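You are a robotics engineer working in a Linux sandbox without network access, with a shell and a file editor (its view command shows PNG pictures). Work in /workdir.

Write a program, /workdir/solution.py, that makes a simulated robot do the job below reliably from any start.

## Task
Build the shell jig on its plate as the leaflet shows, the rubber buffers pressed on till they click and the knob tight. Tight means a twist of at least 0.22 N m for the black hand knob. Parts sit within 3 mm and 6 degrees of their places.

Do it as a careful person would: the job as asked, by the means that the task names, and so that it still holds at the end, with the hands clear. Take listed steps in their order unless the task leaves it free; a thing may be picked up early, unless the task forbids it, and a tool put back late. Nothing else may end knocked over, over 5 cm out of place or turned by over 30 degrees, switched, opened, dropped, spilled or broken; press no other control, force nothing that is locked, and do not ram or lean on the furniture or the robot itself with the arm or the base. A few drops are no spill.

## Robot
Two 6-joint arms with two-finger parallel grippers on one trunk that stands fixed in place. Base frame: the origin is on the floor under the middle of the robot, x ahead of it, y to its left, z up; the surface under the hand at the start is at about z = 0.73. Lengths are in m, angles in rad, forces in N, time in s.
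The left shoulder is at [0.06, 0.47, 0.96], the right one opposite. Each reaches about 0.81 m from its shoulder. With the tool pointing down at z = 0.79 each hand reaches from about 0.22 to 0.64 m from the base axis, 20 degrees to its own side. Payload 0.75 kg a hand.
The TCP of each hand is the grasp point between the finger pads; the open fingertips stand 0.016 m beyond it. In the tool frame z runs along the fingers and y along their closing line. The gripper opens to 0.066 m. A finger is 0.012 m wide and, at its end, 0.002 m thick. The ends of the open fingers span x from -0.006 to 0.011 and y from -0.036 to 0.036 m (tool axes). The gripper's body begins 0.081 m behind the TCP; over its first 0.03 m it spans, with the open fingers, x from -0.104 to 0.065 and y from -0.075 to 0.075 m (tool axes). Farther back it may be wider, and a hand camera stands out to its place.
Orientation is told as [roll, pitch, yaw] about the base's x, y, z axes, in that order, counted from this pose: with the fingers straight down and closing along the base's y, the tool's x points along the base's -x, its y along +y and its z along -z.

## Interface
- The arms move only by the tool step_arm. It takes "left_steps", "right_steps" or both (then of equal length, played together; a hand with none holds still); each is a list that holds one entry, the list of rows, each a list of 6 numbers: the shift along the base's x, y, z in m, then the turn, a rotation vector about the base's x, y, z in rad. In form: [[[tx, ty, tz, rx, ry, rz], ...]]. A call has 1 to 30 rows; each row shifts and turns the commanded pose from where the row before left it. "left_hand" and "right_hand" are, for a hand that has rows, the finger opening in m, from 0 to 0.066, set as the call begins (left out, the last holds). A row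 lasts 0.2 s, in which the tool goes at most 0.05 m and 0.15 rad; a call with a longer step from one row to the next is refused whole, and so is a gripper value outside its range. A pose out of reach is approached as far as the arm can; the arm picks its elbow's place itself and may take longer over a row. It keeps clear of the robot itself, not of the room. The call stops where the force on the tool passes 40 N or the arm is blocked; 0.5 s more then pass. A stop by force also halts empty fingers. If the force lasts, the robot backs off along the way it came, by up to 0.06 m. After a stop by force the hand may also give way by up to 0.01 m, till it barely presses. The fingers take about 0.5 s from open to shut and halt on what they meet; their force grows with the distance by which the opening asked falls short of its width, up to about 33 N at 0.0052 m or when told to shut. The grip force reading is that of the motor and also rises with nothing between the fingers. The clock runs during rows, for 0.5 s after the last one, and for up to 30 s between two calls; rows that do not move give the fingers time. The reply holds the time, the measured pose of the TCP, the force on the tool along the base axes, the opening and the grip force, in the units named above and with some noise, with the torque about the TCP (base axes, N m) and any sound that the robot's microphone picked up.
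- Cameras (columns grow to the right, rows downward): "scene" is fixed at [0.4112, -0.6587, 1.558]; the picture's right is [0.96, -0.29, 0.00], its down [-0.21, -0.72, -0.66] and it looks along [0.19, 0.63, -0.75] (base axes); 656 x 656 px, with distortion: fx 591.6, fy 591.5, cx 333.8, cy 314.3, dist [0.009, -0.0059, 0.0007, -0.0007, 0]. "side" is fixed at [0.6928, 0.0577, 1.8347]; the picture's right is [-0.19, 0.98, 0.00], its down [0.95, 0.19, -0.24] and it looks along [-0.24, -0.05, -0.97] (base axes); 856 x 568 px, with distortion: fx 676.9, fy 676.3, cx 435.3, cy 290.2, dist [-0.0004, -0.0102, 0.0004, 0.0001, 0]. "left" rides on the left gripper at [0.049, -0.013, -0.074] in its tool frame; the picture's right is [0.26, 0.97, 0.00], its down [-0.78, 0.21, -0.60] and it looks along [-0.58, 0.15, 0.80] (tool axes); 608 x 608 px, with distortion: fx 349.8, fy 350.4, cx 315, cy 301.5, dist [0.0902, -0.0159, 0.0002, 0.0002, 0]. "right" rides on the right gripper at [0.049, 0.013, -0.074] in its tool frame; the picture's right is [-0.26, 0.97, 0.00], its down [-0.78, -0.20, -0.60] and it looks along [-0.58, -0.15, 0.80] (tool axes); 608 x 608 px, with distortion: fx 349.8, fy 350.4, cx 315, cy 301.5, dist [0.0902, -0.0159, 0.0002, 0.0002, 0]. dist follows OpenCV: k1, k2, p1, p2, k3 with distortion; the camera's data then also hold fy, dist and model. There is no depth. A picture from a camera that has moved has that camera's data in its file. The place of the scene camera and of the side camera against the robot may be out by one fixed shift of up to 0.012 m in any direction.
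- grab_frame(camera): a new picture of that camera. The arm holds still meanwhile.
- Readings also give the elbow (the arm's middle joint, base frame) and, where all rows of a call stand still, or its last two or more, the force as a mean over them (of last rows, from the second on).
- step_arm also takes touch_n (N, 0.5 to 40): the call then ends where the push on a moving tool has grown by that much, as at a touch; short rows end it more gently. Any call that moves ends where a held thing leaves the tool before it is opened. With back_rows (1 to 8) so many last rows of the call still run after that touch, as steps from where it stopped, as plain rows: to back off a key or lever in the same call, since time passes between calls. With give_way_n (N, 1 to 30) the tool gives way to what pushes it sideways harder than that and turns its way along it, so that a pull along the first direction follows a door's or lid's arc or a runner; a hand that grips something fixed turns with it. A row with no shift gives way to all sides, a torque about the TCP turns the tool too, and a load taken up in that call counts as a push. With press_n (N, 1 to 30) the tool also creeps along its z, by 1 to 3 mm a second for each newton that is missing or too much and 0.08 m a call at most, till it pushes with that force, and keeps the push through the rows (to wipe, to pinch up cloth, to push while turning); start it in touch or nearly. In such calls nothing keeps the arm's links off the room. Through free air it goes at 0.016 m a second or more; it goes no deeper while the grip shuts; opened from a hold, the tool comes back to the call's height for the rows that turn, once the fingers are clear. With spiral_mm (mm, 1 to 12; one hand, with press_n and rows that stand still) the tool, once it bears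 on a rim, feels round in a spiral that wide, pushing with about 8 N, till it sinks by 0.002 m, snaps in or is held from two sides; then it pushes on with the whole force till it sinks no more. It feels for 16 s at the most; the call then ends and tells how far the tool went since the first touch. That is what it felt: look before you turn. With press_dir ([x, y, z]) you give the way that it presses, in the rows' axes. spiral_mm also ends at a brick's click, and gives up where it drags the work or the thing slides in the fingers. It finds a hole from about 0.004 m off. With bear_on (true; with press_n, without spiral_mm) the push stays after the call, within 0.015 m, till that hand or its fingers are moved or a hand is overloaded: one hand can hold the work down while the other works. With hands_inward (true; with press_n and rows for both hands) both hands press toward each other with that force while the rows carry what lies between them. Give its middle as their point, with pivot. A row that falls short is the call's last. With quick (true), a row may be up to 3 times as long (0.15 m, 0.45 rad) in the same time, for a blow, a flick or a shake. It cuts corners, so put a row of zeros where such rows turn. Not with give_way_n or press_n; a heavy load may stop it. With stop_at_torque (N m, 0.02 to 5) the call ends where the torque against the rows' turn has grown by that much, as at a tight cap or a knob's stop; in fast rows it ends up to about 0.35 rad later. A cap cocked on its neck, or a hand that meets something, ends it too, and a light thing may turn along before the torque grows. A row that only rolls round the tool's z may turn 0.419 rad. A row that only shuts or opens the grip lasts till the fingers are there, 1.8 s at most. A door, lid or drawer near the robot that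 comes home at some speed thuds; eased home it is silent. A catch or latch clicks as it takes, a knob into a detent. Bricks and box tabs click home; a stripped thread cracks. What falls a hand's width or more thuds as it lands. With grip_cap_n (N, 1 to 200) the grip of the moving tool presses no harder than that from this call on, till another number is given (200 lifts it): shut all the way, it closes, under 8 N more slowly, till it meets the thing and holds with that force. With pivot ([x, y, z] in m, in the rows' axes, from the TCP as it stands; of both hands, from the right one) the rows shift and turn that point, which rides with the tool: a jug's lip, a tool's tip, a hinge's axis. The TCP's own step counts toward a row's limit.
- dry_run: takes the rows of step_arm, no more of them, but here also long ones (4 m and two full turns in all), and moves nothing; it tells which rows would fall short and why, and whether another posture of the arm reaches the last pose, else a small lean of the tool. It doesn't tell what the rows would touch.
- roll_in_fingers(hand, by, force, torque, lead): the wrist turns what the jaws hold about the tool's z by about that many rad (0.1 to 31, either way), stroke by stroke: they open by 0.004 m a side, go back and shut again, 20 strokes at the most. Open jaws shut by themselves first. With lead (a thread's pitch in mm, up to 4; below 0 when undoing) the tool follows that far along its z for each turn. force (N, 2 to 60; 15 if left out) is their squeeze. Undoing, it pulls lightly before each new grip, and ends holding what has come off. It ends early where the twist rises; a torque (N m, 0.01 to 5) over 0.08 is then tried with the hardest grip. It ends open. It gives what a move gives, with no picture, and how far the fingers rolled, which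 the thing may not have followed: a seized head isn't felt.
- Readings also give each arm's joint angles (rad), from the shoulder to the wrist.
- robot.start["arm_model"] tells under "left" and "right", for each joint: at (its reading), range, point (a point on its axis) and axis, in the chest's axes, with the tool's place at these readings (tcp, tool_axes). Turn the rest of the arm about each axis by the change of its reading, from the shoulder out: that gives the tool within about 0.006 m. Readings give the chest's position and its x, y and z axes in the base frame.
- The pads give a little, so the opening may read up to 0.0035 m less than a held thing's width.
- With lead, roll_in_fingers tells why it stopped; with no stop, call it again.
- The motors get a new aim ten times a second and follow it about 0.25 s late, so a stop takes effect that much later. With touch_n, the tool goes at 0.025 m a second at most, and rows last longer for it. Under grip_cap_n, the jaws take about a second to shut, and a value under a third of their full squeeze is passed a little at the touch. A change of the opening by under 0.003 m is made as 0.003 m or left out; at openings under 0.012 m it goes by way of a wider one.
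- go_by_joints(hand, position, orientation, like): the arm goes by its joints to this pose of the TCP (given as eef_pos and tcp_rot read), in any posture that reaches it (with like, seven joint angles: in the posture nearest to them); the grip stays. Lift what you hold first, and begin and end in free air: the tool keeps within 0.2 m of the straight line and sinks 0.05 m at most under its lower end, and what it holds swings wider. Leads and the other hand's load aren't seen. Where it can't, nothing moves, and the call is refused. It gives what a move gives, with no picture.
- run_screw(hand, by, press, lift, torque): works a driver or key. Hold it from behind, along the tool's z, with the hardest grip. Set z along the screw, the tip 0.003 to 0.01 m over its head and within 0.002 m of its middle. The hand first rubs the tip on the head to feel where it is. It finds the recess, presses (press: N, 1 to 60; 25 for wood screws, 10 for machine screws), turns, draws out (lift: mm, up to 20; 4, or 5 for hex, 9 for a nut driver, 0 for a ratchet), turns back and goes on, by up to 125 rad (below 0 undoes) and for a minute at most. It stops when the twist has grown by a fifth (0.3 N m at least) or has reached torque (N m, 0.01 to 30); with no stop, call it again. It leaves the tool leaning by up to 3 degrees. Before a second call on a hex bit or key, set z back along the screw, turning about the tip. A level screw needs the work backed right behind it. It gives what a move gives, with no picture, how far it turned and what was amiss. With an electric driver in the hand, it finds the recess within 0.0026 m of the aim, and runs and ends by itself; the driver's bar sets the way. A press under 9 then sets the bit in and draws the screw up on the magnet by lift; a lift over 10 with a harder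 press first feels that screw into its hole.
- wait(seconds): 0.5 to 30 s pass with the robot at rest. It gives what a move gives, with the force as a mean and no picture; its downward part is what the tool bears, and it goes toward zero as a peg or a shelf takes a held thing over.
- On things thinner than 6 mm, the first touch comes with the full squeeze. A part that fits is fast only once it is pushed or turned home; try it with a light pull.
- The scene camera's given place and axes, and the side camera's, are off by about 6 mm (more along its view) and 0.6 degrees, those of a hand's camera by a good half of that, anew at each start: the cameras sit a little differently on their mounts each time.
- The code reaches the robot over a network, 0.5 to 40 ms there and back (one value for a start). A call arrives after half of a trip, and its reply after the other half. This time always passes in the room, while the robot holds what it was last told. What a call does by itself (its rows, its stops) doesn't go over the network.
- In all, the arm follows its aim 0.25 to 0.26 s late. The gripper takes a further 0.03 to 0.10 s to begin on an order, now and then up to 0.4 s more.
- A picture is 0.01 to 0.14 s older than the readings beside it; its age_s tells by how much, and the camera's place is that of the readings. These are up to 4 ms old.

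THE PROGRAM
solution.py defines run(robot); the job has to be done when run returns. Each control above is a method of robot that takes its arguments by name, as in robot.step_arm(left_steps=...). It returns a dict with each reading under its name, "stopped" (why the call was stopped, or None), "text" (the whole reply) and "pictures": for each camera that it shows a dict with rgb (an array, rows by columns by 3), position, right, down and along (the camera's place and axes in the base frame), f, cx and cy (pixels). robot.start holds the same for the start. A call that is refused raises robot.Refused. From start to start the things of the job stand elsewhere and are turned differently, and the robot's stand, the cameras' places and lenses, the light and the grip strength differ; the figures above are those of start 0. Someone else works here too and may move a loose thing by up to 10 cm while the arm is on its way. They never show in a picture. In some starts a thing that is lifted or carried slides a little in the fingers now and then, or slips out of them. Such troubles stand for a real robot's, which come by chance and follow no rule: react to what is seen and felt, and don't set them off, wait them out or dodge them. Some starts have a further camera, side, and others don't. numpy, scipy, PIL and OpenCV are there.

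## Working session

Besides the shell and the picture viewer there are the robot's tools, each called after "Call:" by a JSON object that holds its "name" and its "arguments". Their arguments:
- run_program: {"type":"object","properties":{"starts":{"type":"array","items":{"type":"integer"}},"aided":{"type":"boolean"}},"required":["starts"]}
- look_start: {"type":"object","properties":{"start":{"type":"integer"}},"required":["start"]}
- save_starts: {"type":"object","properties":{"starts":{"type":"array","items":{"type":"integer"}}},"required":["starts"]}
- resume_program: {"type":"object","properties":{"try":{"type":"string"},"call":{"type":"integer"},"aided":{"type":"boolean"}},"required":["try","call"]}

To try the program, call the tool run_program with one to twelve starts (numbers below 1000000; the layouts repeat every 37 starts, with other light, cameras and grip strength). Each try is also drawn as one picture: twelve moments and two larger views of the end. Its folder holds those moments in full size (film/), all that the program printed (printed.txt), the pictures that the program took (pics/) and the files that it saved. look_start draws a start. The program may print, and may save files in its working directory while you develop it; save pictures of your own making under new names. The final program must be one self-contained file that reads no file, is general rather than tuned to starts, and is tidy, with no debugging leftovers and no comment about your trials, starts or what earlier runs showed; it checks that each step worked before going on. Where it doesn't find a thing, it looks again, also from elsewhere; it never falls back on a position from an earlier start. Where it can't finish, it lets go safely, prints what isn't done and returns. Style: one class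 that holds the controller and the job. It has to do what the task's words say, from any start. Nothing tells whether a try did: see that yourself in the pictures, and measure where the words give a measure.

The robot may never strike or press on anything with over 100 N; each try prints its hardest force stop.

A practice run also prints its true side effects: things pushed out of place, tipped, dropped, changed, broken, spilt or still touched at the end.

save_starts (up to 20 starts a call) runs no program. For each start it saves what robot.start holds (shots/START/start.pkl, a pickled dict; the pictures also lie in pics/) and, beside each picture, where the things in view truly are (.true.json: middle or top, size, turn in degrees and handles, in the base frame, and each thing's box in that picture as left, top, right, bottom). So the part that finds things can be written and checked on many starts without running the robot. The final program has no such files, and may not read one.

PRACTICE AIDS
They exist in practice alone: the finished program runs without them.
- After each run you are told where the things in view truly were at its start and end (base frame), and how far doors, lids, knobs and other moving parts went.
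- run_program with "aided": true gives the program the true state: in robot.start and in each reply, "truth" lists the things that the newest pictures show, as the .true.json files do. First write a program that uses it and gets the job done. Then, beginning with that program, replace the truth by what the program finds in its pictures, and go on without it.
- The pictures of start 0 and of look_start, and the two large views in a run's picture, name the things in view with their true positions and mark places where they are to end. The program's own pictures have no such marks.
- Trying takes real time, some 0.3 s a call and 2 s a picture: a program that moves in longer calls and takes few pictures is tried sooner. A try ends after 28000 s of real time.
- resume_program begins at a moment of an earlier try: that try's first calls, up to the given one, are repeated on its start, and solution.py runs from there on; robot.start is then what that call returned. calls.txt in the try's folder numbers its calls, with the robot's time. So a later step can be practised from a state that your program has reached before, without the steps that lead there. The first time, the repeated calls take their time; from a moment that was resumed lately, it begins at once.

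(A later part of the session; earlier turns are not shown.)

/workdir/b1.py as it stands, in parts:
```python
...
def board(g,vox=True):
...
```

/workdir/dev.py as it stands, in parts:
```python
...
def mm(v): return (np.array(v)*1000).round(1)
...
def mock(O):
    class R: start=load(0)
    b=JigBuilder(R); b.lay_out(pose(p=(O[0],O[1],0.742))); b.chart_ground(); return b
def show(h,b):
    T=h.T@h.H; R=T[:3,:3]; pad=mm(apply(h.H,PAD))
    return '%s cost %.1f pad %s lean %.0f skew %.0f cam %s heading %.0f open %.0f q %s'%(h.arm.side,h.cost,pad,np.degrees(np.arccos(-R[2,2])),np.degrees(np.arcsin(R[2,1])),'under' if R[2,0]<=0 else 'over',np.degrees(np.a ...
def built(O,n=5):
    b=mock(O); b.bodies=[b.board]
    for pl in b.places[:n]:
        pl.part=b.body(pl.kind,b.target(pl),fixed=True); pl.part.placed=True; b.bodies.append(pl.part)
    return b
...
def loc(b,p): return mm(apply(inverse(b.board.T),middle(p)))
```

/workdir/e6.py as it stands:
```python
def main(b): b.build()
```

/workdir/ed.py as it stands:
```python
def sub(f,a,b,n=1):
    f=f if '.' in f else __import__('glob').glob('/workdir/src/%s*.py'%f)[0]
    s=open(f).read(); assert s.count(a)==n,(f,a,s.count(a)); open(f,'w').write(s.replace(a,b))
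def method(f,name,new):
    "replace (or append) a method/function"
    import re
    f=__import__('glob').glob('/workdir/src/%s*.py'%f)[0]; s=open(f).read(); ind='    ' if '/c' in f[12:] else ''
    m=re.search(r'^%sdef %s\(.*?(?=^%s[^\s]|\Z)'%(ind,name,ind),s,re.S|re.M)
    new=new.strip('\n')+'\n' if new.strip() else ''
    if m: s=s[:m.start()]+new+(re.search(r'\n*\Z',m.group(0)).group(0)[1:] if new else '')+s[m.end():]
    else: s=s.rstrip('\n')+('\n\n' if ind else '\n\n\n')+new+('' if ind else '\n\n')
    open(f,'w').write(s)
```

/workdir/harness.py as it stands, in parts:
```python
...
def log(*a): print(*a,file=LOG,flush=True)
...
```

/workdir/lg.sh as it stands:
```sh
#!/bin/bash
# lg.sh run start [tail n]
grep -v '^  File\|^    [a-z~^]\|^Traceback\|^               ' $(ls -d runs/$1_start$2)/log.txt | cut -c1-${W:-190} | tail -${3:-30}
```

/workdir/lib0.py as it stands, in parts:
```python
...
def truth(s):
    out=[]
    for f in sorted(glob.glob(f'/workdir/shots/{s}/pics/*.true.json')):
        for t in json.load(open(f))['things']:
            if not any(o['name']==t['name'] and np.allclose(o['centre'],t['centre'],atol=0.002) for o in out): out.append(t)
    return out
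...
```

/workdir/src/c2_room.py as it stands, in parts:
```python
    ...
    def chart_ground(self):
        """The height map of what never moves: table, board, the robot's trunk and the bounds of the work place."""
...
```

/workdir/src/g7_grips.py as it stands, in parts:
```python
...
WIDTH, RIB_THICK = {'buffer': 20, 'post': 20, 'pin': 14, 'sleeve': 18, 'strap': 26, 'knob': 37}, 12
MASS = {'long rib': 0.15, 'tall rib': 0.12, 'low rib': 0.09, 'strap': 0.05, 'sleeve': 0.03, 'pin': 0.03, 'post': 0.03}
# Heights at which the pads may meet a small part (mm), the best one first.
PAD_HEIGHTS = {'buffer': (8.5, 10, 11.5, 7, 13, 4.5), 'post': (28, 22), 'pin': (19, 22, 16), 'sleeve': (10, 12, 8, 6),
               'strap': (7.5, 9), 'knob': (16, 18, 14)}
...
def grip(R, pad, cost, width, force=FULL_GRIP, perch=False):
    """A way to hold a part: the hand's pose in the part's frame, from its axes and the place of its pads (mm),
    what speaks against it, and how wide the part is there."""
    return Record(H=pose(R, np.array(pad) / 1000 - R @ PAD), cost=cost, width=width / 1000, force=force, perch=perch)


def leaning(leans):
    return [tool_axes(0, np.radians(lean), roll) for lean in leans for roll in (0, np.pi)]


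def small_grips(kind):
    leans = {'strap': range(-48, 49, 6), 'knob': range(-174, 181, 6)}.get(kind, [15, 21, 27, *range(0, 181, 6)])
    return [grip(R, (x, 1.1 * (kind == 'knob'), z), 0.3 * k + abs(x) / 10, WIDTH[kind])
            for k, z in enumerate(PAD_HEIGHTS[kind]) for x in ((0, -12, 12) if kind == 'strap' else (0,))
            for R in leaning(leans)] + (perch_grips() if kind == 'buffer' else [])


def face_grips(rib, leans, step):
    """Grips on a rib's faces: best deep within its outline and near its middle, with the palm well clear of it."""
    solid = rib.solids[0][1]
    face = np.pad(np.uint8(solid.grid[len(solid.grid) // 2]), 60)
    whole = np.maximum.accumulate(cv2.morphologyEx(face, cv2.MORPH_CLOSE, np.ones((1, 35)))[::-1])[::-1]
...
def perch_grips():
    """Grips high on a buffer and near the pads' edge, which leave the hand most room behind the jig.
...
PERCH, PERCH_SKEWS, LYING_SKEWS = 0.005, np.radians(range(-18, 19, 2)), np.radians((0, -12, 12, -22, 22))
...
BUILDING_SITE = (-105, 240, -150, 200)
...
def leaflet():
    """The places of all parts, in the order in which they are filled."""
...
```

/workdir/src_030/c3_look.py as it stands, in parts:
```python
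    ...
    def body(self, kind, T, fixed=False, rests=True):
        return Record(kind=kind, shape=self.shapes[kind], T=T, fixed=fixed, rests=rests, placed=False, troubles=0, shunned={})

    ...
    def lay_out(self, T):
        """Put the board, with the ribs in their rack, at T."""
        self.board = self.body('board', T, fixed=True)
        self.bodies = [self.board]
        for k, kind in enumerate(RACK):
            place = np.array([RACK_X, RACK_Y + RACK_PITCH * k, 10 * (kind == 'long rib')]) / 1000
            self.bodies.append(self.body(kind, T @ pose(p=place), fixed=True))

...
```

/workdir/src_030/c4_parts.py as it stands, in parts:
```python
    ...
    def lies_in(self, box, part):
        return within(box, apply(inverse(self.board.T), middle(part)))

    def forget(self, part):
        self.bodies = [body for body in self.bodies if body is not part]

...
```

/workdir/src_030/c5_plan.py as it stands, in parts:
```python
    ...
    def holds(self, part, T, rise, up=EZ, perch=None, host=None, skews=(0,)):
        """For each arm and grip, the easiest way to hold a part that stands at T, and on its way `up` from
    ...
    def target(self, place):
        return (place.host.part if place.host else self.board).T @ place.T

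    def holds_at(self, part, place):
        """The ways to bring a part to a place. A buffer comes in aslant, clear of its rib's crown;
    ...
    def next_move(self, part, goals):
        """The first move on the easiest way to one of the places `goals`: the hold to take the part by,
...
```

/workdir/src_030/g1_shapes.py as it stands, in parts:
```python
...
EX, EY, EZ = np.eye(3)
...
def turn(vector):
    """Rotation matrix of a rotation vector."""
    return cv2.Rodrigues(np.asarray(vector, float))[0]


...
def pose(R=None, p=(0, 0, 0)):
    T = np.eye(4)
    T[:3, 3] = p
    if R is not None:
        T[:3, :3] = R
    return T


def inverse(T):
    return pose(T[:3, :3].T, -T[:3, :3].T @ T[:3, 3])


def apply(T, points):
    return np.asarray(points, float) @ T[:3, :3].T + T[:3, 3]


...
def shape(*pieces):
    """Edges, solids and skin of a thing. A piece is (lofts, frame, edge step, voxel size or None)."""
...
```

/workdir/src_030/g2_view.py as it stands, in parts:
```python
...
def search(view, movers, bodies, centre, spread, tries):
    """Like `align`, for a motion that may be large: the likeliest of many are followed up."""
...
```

```bash
cd /workdir && cat lib0.py | head -30; python3 - <<'E'
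from lib0 import *
t=truth(0) 
print(t if not isinstance(t,list) else t[:8])
E
```

```text
import pickle, json, glob, numpy as np, cv2
def load(s): return pickle.load(open(f'/workdir/shots/{s}/start.pkl','rb'))
def truth(s):
    out=[]
    for f in sorted(glob.glob(f'/workdir/shots/{s}/pics/*.true.json')):
        for t in json.load(open(f))['things']:
            if not any(o['name']==t['name'] and np.allclose(o['centre'],t['centre'],atol=0.002) for o in out): out.append(t)
    return out
def save(n,rgb): cv2.imwrite(f'/workdir/v/{n}.png',cv2.cvtColor(np.ascontiguousarray(rgb),cv2.COLOR_RGB2BGR))
def tile(ims,nc,sz=None):
    if sz: ims=[cv2.resize(i,sz,interpolation=cv2.INTER_AREA) for i in ims]
    while len(ims)%nc: ims.append(np.zeros_like(ims[0]))
    return np.vstack([np.hstack(ims[i:i+nc]) for i in range(0,len(ims),nc)])
def K(p): return np.array([[p['f'],0,p['cx']],[0,p.get('fy',p['f']),p['cy']],[0,0,1]])
def Rc(p):
    R=np.array([p['right'],p['down'],p['along']]).T
    u,_,vt=np.linalg.svd(R); return u@vt
def ray(p,uv):
    x=cv2.undistortPoints(np.array(uv,float).reshape(-1,1,2),K(p),np.array(p['dist'],float)).reshape(-1,2)
    return (Rc(p)@np.c_[x,np.ones(len(x))].T).T
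def onz(p,uv,z):
    d=ray(p,uv); o=np.array(p['position']); return o+d*((z-o[2])/d[:,2])[:,None]
def proj(p,X):
    X=(np.array(X,float).reshape(-1,3)-p['position'])@Rc(p)
    return cv2.projectPoints(X,np.zeros(3),np.zeros(3),K(p),np.array(p['dist'],float))[0].reshape(-1,2)
def tri(ps,uvs):
    A=np.zeros((3,3));b=np.zeros(3)
    for p,uv in zip(ps,uvs):
        d=ray(p,uv)[0]; d/=np.linalg.norm(d); M=np.eye(3)-np.outer(d,d); A+=M; b+=M@p['position']
    return np.linalg.solve(A,b)
[{'name': 'long rib', 'centre': [0.51, 0.418, 0.812], 'size': [0.242, 0.012, 0.141], 'yaw': 0.0, 'tilt': 0, 'foot_top_z': [0.742, 0.883], 'box': [559, 308, 637, 513]}, {'name': 'long rib', 'centre': [0.51, 0.375, 0.812], 'size': [0.242, 0.012, 0.141], 'yaw': 0.0, 'tilt': 0, 'foot_top_z': [0.742, 0.883], 'box': [442, 294, 599, 484]}, {'name': 'low cross rib', 'centre': [0.51, 0.332, 0.8], 'size': [0.17, 0.012, 0.117], 'yaw': 0.0, 'tilt': 0, 'foot_top_z': [0.742, 0.859], 'box': [497, 356, 522, 408]}, {'name': 'tall cross rib', 'centre': [0.51, 0.289, 0.809], 'size': [0.196, 0.012, 0.135], 'yaw': 0.0, 'tilt': 0, 'foot_top_z': [0.742, 0.877], 'box': [390, 338, 500, 466]}, {'name': 'low cross rib', 'centre': [0.51, 0.246, 0.8], 'size': [0.17, 0.012, 0.117], 'yaw': 0.0, 'tilt': 0, 'foot_top_z': [0.742, 0.859], 'box': [354, 287, 437, 433]}, {'name': 'stop post', 'centre': [0.359, -0.191, 0.762], 'size': [0.02, 0.02, 0.04], 'yaw': -9.0, 'tilt': 0, 'foot_top_z': [0.742, 0.782]}, {'name': 'heel pin', 'centre': [0.369, -0.122, 0.761], 'size': [0.014, 0.014, 0.038], 'yaw': -128.0, 'tilt': 0, 'foot_top_z': [0.742, 0.78], 'box': [-10, 18, 38, 49]}, {'name': 'brass sleeve', 'centre': [0.445, -0.306, 0.751], 'size': [0.018, 0.018, 0.018], 'yaw': 33.0, 'tilt': 0, 'foot_top_z': [0.742, 0.76]}]
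```

```bash
cd /workdir && ls shots | wc -l; cat > t_sweep.py <<'E'
from dev import *
from scipy.spatial.transform import Rotation
KINDS={'stop post':'post','heel pin':'pin','brass sleeve':'sleeve','clamp strap':'strap','rubber buffer':'buffer','black hand knob':'knob'}
b0=mock((0.52,0.03))
for s in range(int(sys.argv[1]),37,2):
    th=truth(s); tl=[t for t in th if t['name']=='tall cross rib'][0]['centre']; O=(tl[0]+0.01,tl[1]-0.259)
    b=b0; b.lay_out(pose(p=(*O,0.742))); b.chart_ground(); rack=b.bodies[1:]; b.places=leaflet(); jig=[]
    for pl in b.places[:5]:
        pl.part=b.body(pl.kind,b.target(pl),fixed=True); pl.part.placed=True; jig.append(pl.part)
    parts=[]
    for t in th:
        if t['name'] in KINDS:
            k=KINDS[t['name']]; R=turn(EZ*np.radians(t['yaw']))@turn(EY*np.radians(t['tilt'])); p=b.body(k,pose(R)); o=p.shape.outline
            p.T=pose(R,np.array(t['centre'])-R@(o.max(0)+o.min(0))/2); p.t=t; parts.append(p)
    out=[]
    for p in parts:
        site=b.lies_in(BUILDING_SITE,p); b.bodies=[b.board]+(rack if site else jig)+parts
        hs=b.holds(p,p.T,0.04,skews=LYING_SKEWS if abs(p.T[2,2])<0.4 else (0,)); c=min((h.cost for h in hs.values()),default=np.inf)
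        if c>5 or site or p.t['tilt']: out.append('%s%s t%d c%.1f%s'%(p.kind,loc(b,p).round().astype(int).tolist(),p.t['tilt'],c,' SITE'*bool(site)))
    print(s,np.round(O,2),len(parts),'; '.join(out),flush=True)
E
(python3 t_sweep.py 0 > l1.txt 2>&1 & python3 t_sweep.py 1 > l2.txt 2>&1; wait); cat l1.txt l2.txt | sort -n
```

```text
40
Still running in the background as job /tmp/bash_jobs.1000/bf5df712711e (pid 20607).
```

```bash
cd /workdir && for f in runs/02[6-9]*/log.txt runs/030*/log.txt; do grep -B6 "STOPPED.*left the tool" $f | grep "picked\|STOPPED" | cut -c1-70 | tr '\n' ' ' | sed "s|^|$f |"; grep -q "left the tool" $f && echo; done; ls -d runs/02[6-9]* runs/030* | wc -l; cat l1.txt l2.txt | sort -n
```

```text
runs/026_start175/log.txt [101 1041s] picked low rib gap 0.0116    STOPPED 102 stopped in row 4 (left hand): the held thing left the t 
runs/026_start182/log.txt    STOPPED 755 stopped in row 5 (right hand): the held thing left the  [1056 5144s] picked knob gap 0.035    STOPPED 1072 stopped in row 5 (right hand): the held thing left the 
runs/029_start172/log.txt [143 893s] picked low rib gap 0.0115    STOPPED 145 stopped in row 23 (left hand): the held thing left the  
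runs/030_start195/log.txt [574 2297s] picked knob gap 0.0353    STOPPED 575 stopped in row 14 (right hand): the held thing left the 
37
0 [0.52 0.03] 11 buffer[1, -423, -2] t86 c5.8; buffer[-119, -416, -2] t90 cinf; buffer[76, -334, 10] t1 c4.1
1 [0.47 0.03] 11 post[125, -50, 24] t0 c3.7 SITE; buffer[-114, -445, -4] t180 c2.3; knob[-17, -420, 4] t11 c1.8
2 [0.52 0.08] 11 buffer[134, 1, 8] t0 c5.3 SITE
3 [0.52 0.03] 11 
4 [0.52 0.03] 11 pin[122, -381, 20] t8 c1.9
5 [0.47 0.03] 11 post[126, -142, 24] t0 c1.7 SITE
6 [0.52 0.03] 11 
7 [0.52 0.03] 11 
8 [0.52 0.03] 11 buffer[32, -438, -4] t180 c1.6
9 [0.52 0.03] 11 post[127, -443, -2] t90 c1.4; buffer[-208, -295, -4] t180 c2.1; buffer[-206, -40, -4] t180 c1.7
10 [0.42 0.08] 11 post[-55, -449, -2] t90 c1.3; buffer[-113, -428, -2] t90 c3.1
11 [0.52 0.03] 11 pin[155, -348, -2] t112 cinf; buffer[-96, -421, -2] t86 c10.3; buffer[130, -144, 8] t0 c3.9 SITE
12 [0.52 0.03] 11 strap[-76, -416, 3] t15 c2.8; knob[12, -419, 4] t11 c1.9
13 [0.52 0.03] 11 strap[-67, -408, 5] t19 c2.4
14 [0.52 0.08] 11 post[89, -223, 17] t55 c3.0
15 [0.52 0.03] 11 sleeve[-197, -388, -4] t90 c5.3; buffer[-105, -425, -2] t90 c3.4
16 [0.52 0.03] 11 sleeve[-199, -55, -4] t90 c2.9; buffer[-209, -223, -4] t180 c1.8; buffer[-64, -451, -2] t90 c1.1; buffer[124, -107, 8] t0 c6.4 SITE
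17 [0.47 0.13] 11 buffer[89, -424, -2] t86 c4.8
18 [0.52 0.03] 11 post[63, -447, -2] t90 c1.0
19 [0.42 0.13] 11 
20 [0.42 0.03] 11 buffer[128, 31, 8] t0 c2.4 SITE
21 [0.52 0.03] 11 
22 [0.42 0.08] 11 post[9, -450, -2] t90 c1.2; buffer[-51, -430, -4] t180 c2.2
23 [0.47 0.13] 11 buffer[-75, -432, -4] t180 c1.9; buffer[-209, -248, -4] t180 c1.7
24 [0.42 0.03] 11 buffer[151, -25, -4] t0 c10.4 SITE
25 [0.52 0.03] 11 buffer[26, -433, -4] t180 c1.6; buffer[-192, -103, -2] t90 c13.5
```

```bash
cd /workdir && cat > t2.py <<'E'
import re,glob,collections
import numpy as np
res=collections.defaultdict(list)
for f in sorted(glob.glob('runs/02[6-9]*/log.txt')+glob.glob('runs/03*/log.txt')):
    pad=None
    for l in open(f):
        m=re.search(r'take \w+ cost \S+ pad (\[.*?\])',l)
        if m: pad=m[1]
        m=re.search(r'held (\S+) grip \[(.*?)\] (\w+(?: rib)?) ',l)
        if m:
            g=np.array(m[2].split(),float); d=np.hypot(g[3],g[5]); res[m[3]].append(d)
            if d>3.5 and (m[3]!='buffer'): print(f[5:18],m[3],pad,m[1],g)
for k,v in res.items(): print(k,len(v),(np.array(v)>3.5).sum())
E
python3 t2.py;  cat l1.txt l2.txt | sort -n | tail -11
```

```text
026_start160/ long rib [18.0 0.0 87.9] 0.71 [-20.4 211.9  -2.5  16.    0.6  20. ]
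026_start175/ long rib [-18.0 0.0 95.7] 0.75 [ -1.  100.   -0.5   2.8   0.1  13.4]
026_start182/ long rib [18.0 0.0 95.7] 0.73 [  0.2 -42.7  -0.8  -0.4  -0.1   3.5]
026_start182/ knob [0.0 1.1 16.0] 0.49 [ -0.3 -12.5   0.4  -0.4   0.8  11.2]
029_start178/ sleeve [0.0 0.0 12.0] 0.63 [ -0.2 -35.6  -0.1   2.8   0.2   5.6]
030_start212/ tall rib [-6.0 0.0 108.0] 0.63 [ -2.8 -18.4   1.2   1.5   0.1   6.1]
030_start212/ low rib [42.0 0.0 36.0] 0.70 [-10.6  83.6  -4.8  15.3   0.2   8.6]
030_start216/ tall rib [48.0 0.0 60.0] 0.73 [-4.  68.1 -2.2  8.4  0.2 14.1]
post 42 0
long rib 62 3
tall rib 60 2
low rib 110 1
buffer 286 6
sleeve 23 1
pin 21 0
strap 28 0
knob 21 1
16 [0.52 0.03] 11 sleeve[-199, -55, -4] t90 c2.9; buffer[-209, -223, -4] t180 c1.8; buffer[-64, -451, -2] t90 c1.1; buffer[124, -107, 8] t0 c6.4 SITE
17 [0.47 0.13] 11 buffer[89, -424, -2] t86 c4.8
18 [0.52 0.03] 11 post[63, -447, -2] t90 c1.0
19 [0.42 0.13] 11 
20 [0.42 0.03] 11 buffer[128, 31, 8] t0 c2.4 SITE
21 [0.52 0.03] 11 
22 [0.42 0.08] 11 post[9, -450, -2] t90 c1.2; buffer[-51, -430, -4] t180 c2.2
23 [0.47 0.13] 11 buffer[-75, -432, -4] t180 c1.9; buffer[-209, -248, -4] t180 c1.7
24 [0.42 0.03] 11 buffer[151, -25, -4] t0 c10.4 SITE
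25 [0.52 0.03] 11 buffer[26, -433, -4] t180 c1.6; buffer[-192, -103, -2] t90 c13.5
26 [0.52 0.03] 11 buffer[-47, -453, -2] t86 c1.0
```

```bash
cd /workdir && cat > p9.py <<'E'
from ed import *
method('g7','small_grips','''
def small_grips(kind):
    """Grips across a small part and, for one that lies against an edge, on its ends."""
    leans = {'strap': range(-48, 49, 6), 'knob': range(-174, 181, 6)}.get(kind, [15, 21, 27, *range(0, 181, 6)])
    across = [grip(R, (x, 1.1 * (kind == 'knob'), z), 0.3 * k + abs(x) / 10, WIDTH[kind])
              for k, z in enumerate(PAD_HEIGHTS[kind]) for x in ((0, -12, 12) if kind == 'strap' else (0,))
              for R in leaning(leans)]
    ends = [grip(R, EZ * LENGTH[kind] / 2 - 2 * R[:, 2], 5, LENGTH[kind])
            for R in (turn(EX * np.pi / 2), turn(-EX * np.pi / 2)) if kind in LENGTH]
    return across + ends + (perch_grips() if kind == 'buffer' else [])
''')
sub('g7',"MASS = {","LENGTH = {'buffer': 17, 'post': 40, 'pin': 38, 'sleeve': 18}\nMASS = {")
E
python3 p9.py; cat > t.py <<'E'
from dev import *
b=built((0.52,0.03))
for kind,xy,yaw in (('buffer',(-119,-415),0),('buffer',(-119,-415),20),('post',(-50,-415),0),('pin',(-50,-412),0),('sleeve',(-186,-200),90)):
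    R=turn(EZ*np.radians(yaw))@turn(EY*np.pi/2); p=b.body(kind,pose(R)); o=p.shape.outline
    p.T=b.board.T@pose(R,np.array([*xy,-12+o[:,0].max()*1000])/1000-R@(o.max(0)+o.min(0))/2); b.bodies.append(p)
    pl=[x for x in b.places if x.kind==kind][0]; t=time.time()
    try:
        take,pl,hold=b.next_move(p,[(pl,b.holds_at(p,pl))]); print(kind,xy,'%.0fs'%(time.time()-t),show(take,b),take.width,'\n      ',show(hold,b),mm(apply(inverse(b.board.T),hold.T[:3,3])))
    except RuntimeError as e: print(xy,e)
    b.forget(p)
E
python3 t.py; cat l1.txt l2.txt | sort -n | tail -11
```

```text
buffer (-119, -415) 158s right cost 7.7 pad [0.  2.  8.5] lean 0 skew 0 cam under heading -90 open 29 q [ 0.24  0.45  2.1  -0.    0.59  1.81] 0.017 
       right cost 6.2 pad [0.  2.  8.5] lean 20 skew 0 cam over heading -0 open 29 q [0.39 0.67 1.67 0.14 1.14 0.31] [-120.  -338.5   10. ]
buffer (-119, -415) 79s right cost 10.5 pad [0.  2.  8.5] lean 20 skew 0 cam over heading -82 open 24 q [0.03 0.5  2.1  0.58 0.67 0.98] 0.017 
       right cost 6.2 pad [0.  2.  8.5] lean 20 skew 0 cam over heading -0 open 29 q [0.39 0.67 1.67 0.14 1.14 0.31] [-120.  -338.5   10. ]
post (-50, -415) 18s right cost 7.3 pad [ 0.  2. 20.] lean 0 skew 0 cam under heading -90 open 52 q [ 0.2   0.59  1.81 -0.    0.74  1.77] 0.04 
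       right cost 6.2 pad [ 0.  2. 20.] lean 20 skew 0 cam over heading -0 open 52 q [0.38 0.66 1.67 0.14 1.13 0.3 ] [-120. -354.   10.]
pin (-50, -412) 63s right cost 12.8 pad [ 0. -2. 19.] lean 20 skew 0 cam over heading -90 open 50 q [0.03 0.62 1.85 0.53 0.74 1.19] 0.038 
       right cost 6.2 pad [ 0. -2. 19.] lean 10 skew -0 cam over heading 45 open 50 q [ 0.49  0.58  1.81 -0.06  0.92 -0.25] [-133.4 -316.6    6.9]
sleeve (-186, -200) 35s right cost 7.4 pad [ 0. -2.  9.] lean 10 skew 0 cam under heading -0 open 30 q [ 0.9   0.53  1.96 -0.26  0.55  1.11] 0.018 
       right cost 6.2 pad [ 0. -2.  9.] lean 20 skew -0 cam over heading 45 open 30 q [ 0.52  0.68  1.65 -0.1   1.15 -0.21] [-126.4 -323.6    9. ]
24 [0.42 0.03] 11 buffer[151, -25, -4] t0 c10.4 SITE
25 [0.52 0.03] 11 buffer[26, -433, -4] t180 c1.6; buffer[-192, -103, -2] t90 c13.5
26 [0.52 0.03] 11 buffer[-47, -453, -2] t86 c1.0
27 [0.52 0.13] 11 buffer[68, -433, -4] t180 c1.8
28 [0.42 0.03] 11 pin[19, -441, -5] t90 c2.0; buffer[-126, -432, -4] t180 c2.9
29 [0.47 0.13] 11 strap[-76, -419, 3] t13 c2.0
30 [0.42 0.03] 11 pin[154, -266, -2] t112 c10.5; sleeve[161, -10, -4] t90 cinf SITE
31 [0.52 0.08] 11 buffer[-163, -432, -4] t180 c2.2
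32 [0.47 0.13] 11 post[132, -57, 24] t0 c2.8 SITE; buffer[-29, -448, -2] t87 c1.3
33 [0.42 0.03] 11 pin[128, -114, 19] t0 c1.4 SITE; buffer[-38, -422, -2] t86 c7.5
34 [0.42 0.13] 11 pin[149, -48, 7] t0 c2.3 SITE; buffer[63, -424, -2] t90 c4.9; buffer[-5, -451, -2] t86 c1.1
```

```bash
cd /workdir && pkill -f t_sweep; cat l1.txt l2.txt | sort -n | tail -2; ./build.py e6.py
```

```text
34 [0.42 0.13] 11 pin[149, -48, 7] t0 c2.3 SITE; buffer[63, -424, -2] t90 c4.9; buffer[-5, -451, -2] t86 c1.1
35 [0.52 0.03] 11 buffer[-74, -415, 0] t67 c10.5; buffer[116, -431, -4] t180 c1.9
2068 lines
```

Call:
{"name": "run_program", "arguments": {"starts": [246,249,185,200,210,198,218,214], "aided": true}}

```text
start 246: the program ran to its end; ended at 1673 s after 631 calls; force stops 0; side effects: none; picture: runs/031_start246/film.png
truly, at the start (base frame, m): long rib middle [0.41, 0.418, 0.812], turned 0.0 degrees; long rib middle [0.41, 0.375, 0.812], turned 0.0 degrees; low cross rib middle [0.41, 0.332, 0.8], turned 0.0 degrees; tall cross rib middle [0.41, 0.289, 0.809], turned 0.0 degrees; low cross rib middle [0.41, 0.246, 0.8], turned 0.0 degrees; stop post middle [0.463, -0.388, 0.75], turned -86.0 degrees; heel pin middle [0.388, -0.272, 0.761], turned -47.0 degrees; brass sleeve middle [0.545, -0.148, 0.751], turned 144.0 degrees; clamp strap middle [0.257, -0.3, 0.748], turned -108.0 degrees; rubber buffer middle [0.571, 0.005, 0.738], turned -87.0 degrees; rubber buffer middle [0.32, -0.208, 0.75], turned 9.0 degrees; rubber buffer middle [0.325, -0.361, 0.75], turned 78.0 degrees; rubber buffer middle [0.287, -0.365, 0.75], turned -124.0 degrees; rubber buffer middle [0.5, -0.366, 0.75], turned -65.0 degrees; rubber buffer middle [0.486,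 -0.288, 0.75], turned -25.0 degrees; black hand knob middle [0.427, -0.329, 0.754], turned -86.0 degrees
truly, at the end (base frame, m): long rib middle [0.396, 0.031, 0.817], turned -90.0 degrees; long rib middle [0.445, 0.03, 0.817], turned 90.0 degrees; low cross rib middle [0.421, 0.093, 0.815], turned 179.0 degrees; tall cross rib middle [0.42, 0.03, 0.824], turned 179.0 degrees; low cross rib middle [0.42, -0.032, 0.815], turned 180.0 degrees; stop post middle [0.42, 0.178, 0.767], turned -48.0 degrees; heel pin middle [0.42, -0.156, 0.766], turned -8.0 degrees; brass sleeve middle [0.42, -0.128, 0.766], turned 153.0 degrees; clamp strap middle [0.42, -0.132, 0.781], turned -90.0 degrees; rubber buffer middle [0.476, -0.032, 0.838], turned 64.0 degrees; rubber buffer middle [0.476, 0.03, 0.861], turned 68.0 degrees; rubber buffer middle [0.365, 0.093, 0.838], turned -96.0 degrees; rubber buffer middle [0.364, 0.031, 0.861], turned 57.0 degrees; rubber buffer middle [0.364, -0.032, 0.838], turned -84.0 degrees; rubber buffer middle [0.477, 0.092, 0.838], turned 56.0 degrees
The jig is built and its knob is tight.
real 3890 s, of it robot 2910 s, calls 631, pictures 96, sim 1673 s MB 361

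start 249: the program ran to its end; ended at 1846 s after 734 calls; force stops 0; side effects: none; picture: runs/031_start249/film.png
truly, at the start (base frame, m): long rib middle [0.51, 0.518, 0.812], turned 0.0 degrees; long rib middle [0.51, 0.475, 0.812], turned 0.0 degrees; low cross rib middle [0.51, 0.432, 0.8], turned 0.0 degrees; tall cross rib middle [0.51, 0.389, 0.809], turned 0.0 degrees; low cross rib middle [0.51, 0.346, 0.8], turned 0.0 degrees; stop post middle [0.344, -0.226, 0.762], turned -23.0 degrees; heel pin middle [0.633, -0.282, 0.749], turned -134.0 degrees; brass sleeve middle [0.65, -0.077, 0.751], turned -102.0 degrees; clamp strap middle [0.456, -0.123, 0.748], turned -55.0 degrees; rubber buffer middle [0.588, -0.303, 0.738], turned -67.0 degrees; rubber buffer middle [0.343, -0.059, 0.75], turned -42.0 degrees; rubber buffer middle [0.387, -0.027, 0.75], turned 117.0 degrees; rubber buffer middle [0.584, -0.137, 0.75], turned 12.0 degrees; rubber buffer middle [0.546, -0.134, 0.75], turned -6.0 degrees; rubber buffer middle [0.367, -0.274, 0.75], turned -25.0 degrees; black hand knob middle [0.362, 0.044, 0.754], turned -47.0 degrees
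truly, at the end (base frame, m): long rib middle [0.496, 0.13, 0.817], turned -90.0 degrees; long rib middle [0.544, 0.131, 0.817], turned -90.0 degrees; low cross rib middle [0.52, 0.193, 0.815], turned 1.0 degrees; tall cross rib middle [0.52, 0.131, 0.824], turned 0.0 degrees; low cross rib middle [0.519, 0.068, 0.815], turned 0.0 degrees; stop post middle [0.52, 0.278, 0.767], turned 19.0 degrees; heel pin middle [0.52, -0.056, 0.766], turned -104.0 degrees; brass sleeve middle [0.52, -0.028, 0.766], turned -106.0 degrees; clamp strap middle [0.52, -0.031, 0.781], turned -92.0 degrees; rubber buffer middle [0.463, 0.068, 0.838], turned -179.0 degrees; rubber buffer middle [0.576, 0.193, 0.838], turned 19.0 degrees; rubber buffer middle [0.576, 0.131, 0.861], turned 165.0 degrees; rubber buffer middle [0.464, 0.192, 0.838], turned 32.0 degrees; rubber buffer middle [0.464, 0.13, 0.861], turned 48.0 degrees; rubber buffer middle [0.575, 0.069, 0.838], turned -173.0 degrees; black hand knob middle [0.52, -0.028, 0.799], turned -54.0 degrees
The jig is built and its knob is tight.
real 4426 s, of it robot 3450 s, calls 734, pictures 95, sim 1846 s MB 359

start 185: the program ran to its end; ended at 1786 s after 682 calls; force stops 0; side effects: none; picture: runs/031_start185/film.png
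truly, at the start (base frame, m): long rib middle [0.51, 0.418, 0.812], turned 0.0 degrees; long rib middle [0.51, 0.375, 0.812], turned 0.0 degrees; low cross rib middle [0.51, 0.332, 0.8], turned 0.0 degrees; tall cross rib middle [0.51, 0.289, 0.809], turned 0.0 degrees; low cross rib middle [0.51, 0.246, 0.8], turned 0.0 degrees; stop post middle [0.359, -0.191, 0.762], turned -10.0 degrees; heel pin middle [0.369, -0.122, 0.761], turned -128.0 degrees; brass sleeve middle [0.445, -0.306, 0.751], turned 33.0 degrees; clamp strap middle [0.369, -0.006, 0.748], turned 98.0 degrees; rubber buffer middle [0.521, -0.394, 0.74], turned 179.0 degrees; rubber buffer middle [0.356, -0.341, 0.75], turned -5.0 degrees; rubber buffer middle [0.401, -0.386, 0.74], turned 180.0 degrees; rubber buffer middle [0.554, -0.294, 0.75], turned 164.0 degrees; rubber buffer middle [0.4, -0.274, 0.75], turned 18.0 degrees; rubber buffer middle [0.596, -0.305, 0.752], turned -67.0 degrees; black hand knob middle [0.571, -0.218, 0.754], turned 136.0 degrees
truly, at the end (base frame, m): long rib middle [0.496, 0.03, 0.817], turned -90.0 degrees; long rib middle [0.544, 0.029, 0.817], turned -90.0 degrees; low cross rib middle [0.52, 0.092, 0.815], turned 0.0 degrees; tall cross rib middle [0.52, 0.03, 0.824], turned -1.0 degrees; low cross rib middle [0.52, -0.032, 0.815], turned 0.0 degrees; stop post middle [0.52, 0.178, 0.767], turned -39.0 degrees; heel pin middle [0.519, -0.156, 0.766], turned -114.0 degrees; brass sleeve middle [0.519, -0.128, 0.766], turned 175.0 degrees; clamp strap middle [0.519, -0.132, 0.781], turned -90.0 degrees; rubber buffer middle [0.576, -0.032, 0.838], turned -150.0 degrees; rubber buffer middle [0.576, 0.029, 0.861], turned 163.0 degrees; rubber buffer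 middle [0.576, 0.092, 0.838], turned -140.0 degrees; rubber buffer middle [0.464, 0.092, 0.838], turned 94.0 degrees; rubber buffer middle [0.464, -0.032, 0.838], turned 135.0 degrees; rubber buffer middle [0.464, 0.031, 0.861], turned -35.0 degrees; black hand knob middle [0.519, -0.128, 0.799], turned -168.0 degrees
The jig is built and its knob is tight.
real 4140 s, of it robot 3188 s, calls 682, pictures 96, sim 1786 s MB 362

start 200: the program ran to its end; ended at 1951 s after 745 calls; force stops 0; side effects: none; picture: runs/031_start200/film.png
truly, at the start (base frame, m): long rib middle [0.51, 0.418, 0.812], turned 0.0 degrees; long rib middle [0.51, 0.375, 0.812], turned 0.0 degrees; low cross rib middle [0.51, 0.332, 0.8], turned 0.0 degrees; tall cross rib middle [0.51, 0.289, 0.809], turned 0.0 degrees; low cross rib middle [0.51, 0.246, 0.8], turned 0.0 degrees; stop post middle [0.514, -0.355, 0.762], turned 110.0 degrees; heel pin middle [0.551, -0.348, 0.761], turned -146.0 degrees; brass sleeve middle [0.323, -0.358, 0.738], turned -88.0 degrees; clamp strap middle [0.408, -0.273, 0.748], turned -94.0 degrees; rubber buffer middle [0.59, -0.257, 0.75], turned -26.0 degrees; rubber buffer middle [0.613, -0.389, 0.738], turned -115.0 degrees; rubber buffer middle [0.407, -0.203, 0.75], turned 31.0 degrees; rubber buffer middle [0.356, -0.114, 0.75], turned 74.0 degrees; rubber buffer middle [0.472, -0.244, 0.75], turned 6.0 degrees; rubber buffer middle [0.415, -0.395, 0.74], turned -13.0 degrees; black hand knob middle [0.373, -0.034, 0.754], turned 111.0 degrees
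truly, at the end (base frame, m): long rib middle [0.496, 0.03, 0.817], turned -90.0 degrees; long rib middle [0.544, 0.03, 0.817], turned -90.0 degrees; low cross rib middle [0.52, 0.092, 0.815], turned 0.0 degrees; tall cross rib middle [0.519, 0.03, 0.824], turned 0.0 degrees; low cross rib middle [0.519, -0.032, 0.815], turned 0.0 degrees; stop post middle [0.52, 0.178, 0.767], turned -153.0 degrees; heel pin middle [0.52, -0.156, 0.766], turned -103.0 degrees; brass sleeve middle [0.52, -0.127, 0.766], turned -123.0 degrees; clamp strap middle [0.52, -0.131, 0.781], turned -90.0 degrees; rubber buffer middle [0.575, -0.032, 0.838], turned -32.0 degrees; rubber buffer middle [0.576, 0.092, 0.838], turned -64.0 degrees; rubber buffer middle [0.463, 0.03, 0.861], turned 116.0 degrees; rubber buffer middle [0.575, 0.03, 0.861], turned 128.0 degrees; rubber buffer middle [0.463, -0.032, 0.838], turned 30.0 degrees; rubber buffer middle [0.464, 0.092, 0.838], turned 96.0 degrees; black hand knob middle [0.52, -0.128, 0.799], turned 137.0 degrees
Trouble: the buffer is no longer where it was
Trouble: the right arm was stopped: stopped in row 10 (right hand): the held thing left the tool; the commanded pose is now the measured one
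Trouble: the right arm was stopped: stopped in row 7 (right hand): the held thing left the tool; the commanded pose is now the measured one
Trouble: the right arm was stopped: stopped in row 22 (right hand): the held thing left the tool; the commanded pose is now the measured one
The jig is built and its knob is tight.
real 4365 s, of it robot 3256 s, calls 745, pictures 121, sim 1951 s MB 352

start 210: the program ran to its end; ended at 1860 s after 718 calls; force stops 0; side effects: none; picture: runs/031_start210/film.png
truly, at the start (base frame, m): long rib middle [0.51, 0.418, 0.812], turned 0.0 degrees; long rib middle [0.51, 0.375, 0.812], turned 0.0 degrees; low cross rib middle [0.51, 0.332, 0.8], turned 0.0 degrees; tall cross rib middle [0.51, 0.289, 0.809], turned 0.0 degrees; low cross rib middle [0.51, 0.246, 0.8], turned 0.0 degrees; stop post middle [0.589, -0.236, 0.762], turned 123.0 degrees; heel pin middle [0.532, -0.289, 0.761], turned -27.0 degrees; brass sleeve middle [0.39, 0.044, 0.751], turned 79.0 degrees; clamp strap middle [0.38, -0.273, 0.748], turned -90.0 degrees; rubber buffer middle [0.546, -0.403, 0.738], turned 98.0 degrees; rubber buffer middle [0.348, -0.362, 0.75], turned 32.0 degrees; rubber buffer middle [0.459, -0.255, 0.75], turned 11.0 degrees; rubber buffer middle [0.38, -0.197, 0.75], turned 11.0 degrees; rubber buffer middle [0.386, -0.094, 0.75], turned 104.0 degrees; rubber buffer middle [0.328, -0.073, 0.74], turned 90.0 degrees; black hand knob middle [0.445, -0.31, 0.754], turned -90.0 degrees
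truly, at the end (base frame, m): long rib middle [0.496, 0.03, 0.817], turned -90.0 degrees; long rib middle [0.544, 0.03, 0.817], turned -90.0 degrees; low cross rib middle [0.521, 0.092, 0.815], turned 0.0 degrees; tall cross rib middle [0.52, 0.03, 0.824], turned 0.0 degrees; low cross rib middle [0.52, -0.032, 0.815], turned -1.0 degrees; stop post middle [0.52, 0.178, 0.767], turned -177.0 degrees; heel pin middle [0.519, -0.156, 0.766], turned -1.0 degrees; brass sleeve middle [0.519, -0.128, 0.766], turned 66.0 degrees; clamp strap middle [0.52, -0.131, 0.781], turned -91.0 degrees; rubber buffer middle [0.576, -0.033, 0.838], turned 21.0 degrees; rubber buffer middle [0.576, 0.03, 0.861], turned 14.0 degrees; rubber buffer middle [0.465, 0.092, 0.838], turned 57.0 degrees; rubber buffer middle [0.577, 0.092, 0.838], turned 91.0 degrees; rubber buffer middle [0.464, -0.031, 0.838], turned 50.0 degrees; rubber buffer middle [0.464, 0.031, 0.861], turned -53.0 degrees; black hand knob middle [0.52, -0.128, 0.799], turned -28.0 degrees
Trouble: the right arm was stopped: stopped in row 7 (right hand): the held thing left the tool; the commanded pose is now the measured one
The jig is built and its knob is tight.
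real 4364 s, of it robot 3264 s, calls 718, pictures 107, sim 1860 s MB 365

start 198: the program ran to its end; ended at 1725 s after 670 calls; force stops 0; side effects: none; picture: runs/031_start198/film.png
truly, at the start (base frame, m): long rib middle [0.51, 0.418, 0.812], turned 0.0 degrees; long rib middle [0.51, 0.375, 0.812], turned 0.0 degrees; low cross rib middle [0.51, 0.332, 0.8], turned 0.0 degrees; tall cross rib middle [0.51, 0.289, 0.809], turned 0.0 degrees; low cross rib middle [0.51, 0.246, 0.8], turned 0.0 degrees; stop post middle [0.521, -0.36, 0.762], turned -14.0 degrees; heel pin middle [0.497, -0.248, 0.761], turned 87.0 degrees; brass sleeve middle [0.391, 0.029, 0.751], turned -176.0 degrees; clamp strap middle [0.453, -0.379, 0.747], turned -46.0 degrees; rubber buffer middle [0.57, -0.277, 0.75], turned -149.0 degrees; rubber buffer middle [0.504, -0.202, 0.75], turned -170.0 degrees; rubber buffer middle [0.358, -0.336, 0.75], turned -47.0 degrees; rubber buffer middle [0.523, -0.301, 0.75], turned 164.0 degrees; rubber buffer middle [0.372, -0.177, 0.75], turned 13.0 degrees; rubber buffer middle [0.487, -0.304, 0.75], turned -84.0 degrees; black hand knob middle [0.35, -0.124, 0.754], turned -129.0 degrees
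truly, at the end (base frame, m): long rib middle [0.496, 0.03, 0.817], turned -90.0 degrees; long rib middle [0.544, 0.03, 0.817], turned -90.0 degrees; low cross rib middle [0.52, 0.092, 0.815], turned 0.0 degrees; tall cross rib middle [0.52, 0.03, 0.824], turned 0.0 degrees; low cross rib middle [0.52, -0.032, 0.815], turned 0.0 degrees; stop post middle [0.52, 0.178, 0.767], turned 54.0 degrees; heel pin middle [0.519, -0.156, 0.766], turned 117.0 degrees; brass sleeve middle [0.519, -0.129, 0.766], turned 151.0 degrees; clamp strap middle [0.519, -0.131, 0.781], turned -90.0 degrees; rubber buffer middle [0.576, 0.092, 0.838], turned -47.0 degrees; rubber buffer middle [0.464, -0.032, 0.838], turned 175.0 degrees; rubber buffer middle [0.576, -0.033, 0.838], turned 23.0 degrees; rubber buffer middle [0.464, 0.031, 0.861], turned 81.0 degrees; rubber buffer middle [0.576, 0.03, 0.861], turned 55.0 degrees; rubber buffer middle [0.464, 0.093, 0.838], turned -134.0 degrees; black hand knob middle [0.519, -0.128, 0.799], turned -72.0 degrees
The jig is built and its knob is tight.
real 4024 s, of it robot 3067 s, calls 670, pictures 98, sim 1725 s MB 359

start 218: the program ran to its end; ended at 1695 s after 613 calls; force stops 0; side effects: none; picture: runs/031_start218/film.png
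truly, at the start (base frame, m): long rib middle [0.41, 0.418, 0.812], turned 0.0 degrees; long rib middle [0.41, 0.375, 0.812], turned 0.0 degrees; low cross rib middle [0.41, 0.332, 0.8], turned 0.0 degrees; tall cross rib middle [0.41, 0.289, 0.809], turned 0.0 degrees; low cross rib middle [0.41, 0.246, 0.8], turned 0.0 degrees; stop post middle [0.489, -0.371, 0.762], turned -173.0 degrees; heel pin middle [0.548, -0.084, 0.761], turned -19.0 degrees; brass sleeve middle [0.355, -0.326, 0.751], turned -163.0 degrees; clamp strap middle [0.246, -0.247, 0.748], turned 100.0 degrees; rubber buffer middle [0.269, -0.051, 0.75], turned 161.0 degrees; rubber buffer middle [0.285, -0.171, 0.75], turned 165.0 degrees; rubber buffer middle [0.461, -0.246, 0.75], turned 164.0 degrees; rubber buffer middle [0.363, -0.265, 0.75], turned 19.0 degrees; rubber buffer middle [0.541, -0.356, 0.75], turned -110.0 degrees; rubber buffer middle [0.382, -0.392, 0.74], turned -1.0 degrees; black hand knob middle [0.299, -0.351, 0.754], turned 58.0 degrees
truly, at the end (base frame, m): long rib middle [0.396, 0.03, 0.817], turned -90.0 degrees; long rib middle [0.444, 0.029, 0.817], turned 90.0 degrees; low cross rib middle [0.42, 0.092, 0.815], turned 179.0 degrees; tall cross rib middle [0.42, 0.03, 0.824], turned 179.0 degrees; low cross rib middle [0.42, -0.032, 0.815], turned 179.0 degrees; stop post middle [0.42, 0.178, 0.767], turned -113.0 degrees; heel pin middle [0.419, -0.156, 0.766], turned 12.0 degrees; brass sleeve middle [0.419, -0.129, 0.766], turned -93.0 degrees; clamp strap middle [0.42, -0.132, 0.781], turned -90.0 degrees; rubber buffer middle [0.476, 0.091, 0.838], turned -124.0 degrees; rubber buffer middle [0.476, 0.029, 0.861], turned -118.0 degrees; rubber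 buffer middle [0.476, -0.033, 0.838], turned 163.0 degrees; rubber buffer middle [0.364, 0.031, 0.861], turned -170.0 degrees; rubber buffer middle [0.364, 0.093, 0.838], turned 179.0 degrees; rubber buffer middle [0.364, -0.031, 0.838], turned 56.0 degrees; black hand knob middle [0.419, -0.128, 0.799], turned 162.0 degrees
The jig is built and its knob is tight.
real 3850 s, of it robot 2963 s, calls 613, pictures 90, sim 1694 s MB 359

start 214: the program ran to its end; ended at 1938 s after 781 calls; force stops 0; side effects: jig knob is still touched; picture: runs/031_start214/film.png
truly, at the start (base frame, m): long rib middle [0.46, 0.518, 0.812], turned 0.0 degrees; long rib middle [0.46, 0.475, 0.812], turned 0.0 degrees; low cross rib middle [0.46, 0.432, 0.8], turned 0.0 degrees; tall cross rib middle [0.46, 0.389, 0.809], turned 0.0 degrees; low cross rib middle [0.46, 0.346, 0.8], turned 0.0 degrees; stop post middle [0.302, 0.035, 0.762], turned 102.0 degrees; heel pin middle [0.391, -0.094, 0.761], turned 161.0 degrees; brass sleeve middle [0.313, -0.244, 0.751], turned 34.0 degrees; clamp strap middle [0.394, -0.289, 0.745], turned 71.0 degrees; rubber buffer middle [0.511, -0.286, 0.738], turned 2.0 degrees; rubber buffer middle [0.338, -0.163, 0.75], turned -112.0 degrees; rubber buffer middle [0.52, -0.124, 0.75], turned -138.0 degrees; rubber buffer middle [0.477, -0.145, 0.75], turned 165.0 degrees; rubber buffer middle [0.301, -0.078, 0.75], turned 103.0 degrees; rubber buffer middle [0.409, -0.152, 0.75], turned 101.0 degrees; black hand knob middle [0.43, -0.198, 0.754], turned -94.0 degrees
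truly, at the end (base frame, m): long rib middle [0.446, 0.13, 0.817], turned -90.0 degrees; long rib middle [0.494, 0.13, 0.817], turned -90.0 degrees; low cross rib middle [0.47, 0.192, 0.815], turned -1.0 degrees; tall cross rib middle [0.471, 0.13, 0.824], turned 0.0 degrees; low cross rib middle [0.47, 0.068, 0.815], turned 179.0 degrees; stop post middle [0.47, 0.278, 0.767], turned 101.0 degrees; heel pin middle [0.47, -0.056, 0.766], turned 169.0 degrees; brass sleeve middle [0.47, -0.029, 0.766], turned -73.0 degrees; clamp strap middle [0.47, -0.031, 0.781], turned -90.0 degrees; rubber buffer middle [0.526, 0.067, 0.838], turned -119.0 degrees; rubber buffer middle [0.526, 0.191, 0.838], turned -32.0 degrees; rubber buffer middle [0.415, 0.13, 0.861], turned -68.0 degrees; rubber buffer middle [0.414, 0.192, 0.838], turned -120.0 degrees; rubber buffer middle [0.527, 0.13, 0.861], turned 172.0 degrees; rubber buffer middle [0.414, 0.069, 0.838], turned 173.0 degrees; black hand knob middle [0.47, -0.028, 0.799], turned -54.0 degrees
EXC SystemError('time cap')
real 4502 s, of it robot 3481 s, calls 781, pictures 110, sim 1938 s MB 360
```

```bash
cd /workdir; for s in 200 210; do echo == $s; grep -B7 -A1 "STOPPED" runs/031_start$s/log.txt | cut -c1-200; done; W=200 ./lg.sh 031 214 8;  W=200 ./lg.sh 031 246 8
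```

```text
== 200
     take right cost 7.7 pad [0.0 0.0 10.0] rel 126 lean 36 skew -0 cam over open 30 q [0.26 0.68 1.86 0.24 1.2  0.14] 
     put  right cost 4.8 pad [0.0 0.0 10.0] rel 126 lean 54 skew -0 cam under open 30 q [ 0.33  0.9   1.44  1.37  0.9  -2.12] at [0.0 -158.3 32.7] tilt 180
[486 3129s] look right im 91 score 0.75 corr [-0.0 -0.6 -0.7 1.6 -0.6 -0.0]
[486 3129s]   follow True [0.0 -0.0 -13.5 0.3 -0.4 -0.3] sleeve [-194.7 -388.9 -3.7] tilt 90 TRUE [-197.0 -388.0 -4.0] tilt 90
[487 3131s]   arrive 1 to [-0.5 -3.3 0.1 -1.1 0.6 0.4]
[488 3135s]   arrive 1 to [0.4 7.1 -3.0 2.0 0.3 2.0]
[490 3147s] picked sleeve gap 0.0158
   STOPPED 492 stopped in row 10 (right hand): the held thing left the tool; the commanded pose is now the measured one
[493 3164s] !!! TROUBLE the right arm was stopped: stopped in row 10 (right hand): the held thing left the tool; the commanded pose is now the measured one ['bring', 'insert', 'put', 'hover', 'travel'
--
[551 3383s] PLAN 0s strap [-109.8 -304.0 5.6] tilt 0 
     take right cost 1.8 pad [0.0 0.0 9.0] rel 0 lean 0 skew 0 cam over open 38 q [ 0.49  0.52  1.9   0.09  0.7  -0.99] 
     put  right cost 2.7 pad [0.0 0.0 9.0] rel 0 lean 0 skew 0 cam under open 38 q [ 0.61  0.96  0.89  0.09  1.28 -0.93] at [0.0 -161.8 32.7] tilt 0
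[554 3392s] look right im 104 score 0.61 corr [-2.0 -0.1 -0.8 -0.8 0.0 -0.6]
[554 3393s]   follow True [-0.2 -0.3 -2.1 -2.0 0.3 -0.3] strap [-111.8 -303.7 5.3] tilt 0 TRUE [-112.0 -303.0 6.0] tilt 0
[555 3395s]   arrive 1 to [-0.1 4.8 3.1 -0.4 -0.2 0.1]
[557 3400s]   arrive 2 to [4.1 0.2 1.3 0.0 -0.2 -0.4]
   STOPPED 559 stopped in row 7 (right hand): the held thing left the tool; the commanded pose is now the measured one
[560 3407s] picked strap gap 0.0
--
     take right cost 1.8 pad [0.0 0.0 9.0] rel 0 lean 0 skew 0 cam over open 38 q [ 0.49  0.52  1.9   0.09  0.7  -0.99] 
     put  right cost 2.7 pad [0.0 0.0 9.0] rel 0 lean 0 skew 0 cam under open 38 q [ 0.61  0.96  0.89  0.09  1.27 -0.93] at [0.0 -161.8 32.7] tilt 0
[573 3442s] look right im 107 score 0.64 corr [-2.1 0.0 -0.6 -0.7 -0.0 -0.7]
[573 3443s]   follow True [0.0 -0.2 -2.6 -2.2 0.3 -0.3] strap [-112.6 -302.9 5.3] tilt 0 TRUE [-113.0 -303.0 6.0] tilt 0
[574 3445s]   arrive 1 to [6.1 2.4 0.2 -0.4 0.4 0.0]
[575 3448s]   arrive 1 to [-3.6 0.1 -6.5 -0.4 0.6 -0.4]
[577 3457s] picked strap gap 0.0254
   STOPPED 578 stopped in row 22 (right hand): the held thing left the tool; the commanded pose is now the measured one
[579 3467s] !!! TROUBLE the right arm was stopped: stopped in row 22 (right hand): the held thing left the tool; the commanded pose is now the measured one ['bring', 'insert', 'put', 'hover', 'travel'
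== 210
[548 3488s] PLAN 0s strap [-139.9 -304.1 5.6] tilt 0 
     take right cost 2.1 pad [0.0 0.0 9.0] rel 6 lean 6 skew 0 cam under open 38 q [ 0.52  0.48  2.01  0.12  0.63 -1.21] 
     put  right cost 2.6 pad [0.0 0.0 9.0] rel 6 lean 6 skew 0 cam under open 38 q [ 0.62  0.96  0.92  0.05  1.23 -1.01] at [0.0 -161.8 32.7] tilt 0
[551 3498s] look right im 95 score 0.62 corr [0.8 0.4 -0.4 -0.7 0.1 -0.2]
[551 3498s]   follow True [-0.5 -0.6 -1.9 -0.3 0.3 -0.1] strap [-140.2 -303.7 5.5] tilt 0 TRUE [-140.0 -303.0 6.0] tilt 0
[552 3501s]   arrive 1 to [-0.6 -3.4 3.1 -0.1 1.3 -1.2]
[554 3505s]   arrive 2 to [-4.2 -2.7 3.5 0.2 -0.8 0.3]
   STOPPED 556 stopped in row 7 (right hand): the held thing left the tool; the commanded pose is now the measured one
[557 3514s] picked strap gap 0.0
[763 4427s]   wind -0.1 18 False  0.00/35.7 -0.06/35.7
[769 4456s]   wind -0.3 18 False  -0.05/35.7 0.01/35.7
[774 4478s]   wind -0.3 18 True  0.41/36.1
[781 4502s]   wind -0.3 200 True  0.18/36.1 0.40/36.3 0.53/36.3
         ~~~~^^^
          ~~~~~~~~~~~~^^^^^^^
              ~~~~~~~~~~~~~~~~~~~^^^^^^^^^^^^^^^^^^^^^^^^^^^^^^^^^^^^^^^^^^^^^^^^^^^^^^
SystemError: time cap
[616 3835s]   wind -0.2 18 True  0.63/36.0
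[623 3857s]   wind -0.2 200 True  0.28/36.0 0.41/36.0 0.55/36.0
[627 3869s] look right im 94 score 0.64 corr [0.8 0.9 0.3 -0.0 -0.3 -0.1]
[627 3869s]   follow False [0.0 0.0 0.0 0.0 0.0 0.0] knob [-1.1 -159.0 56.7] tilt 0 TRUE [0.0 -158.0 57.0] tilt 0
[630 3880s] look right im 95 score 0.71 corr [-1.0 -0.8 -0.1 0.2 -0.3 -0.7]
[630 3882s]   follow True [1.1 -1.8 -540.3 0.2 0.1 -0.2] knob [-1.0 -158.3 56.5] tilt 0 TRUE [0.0 -158.0 57.0] tilt 0
[630 3882s]   sits True [0.2 -0.2 3.7]
[630 3882s] CHECKPOINT p15
```

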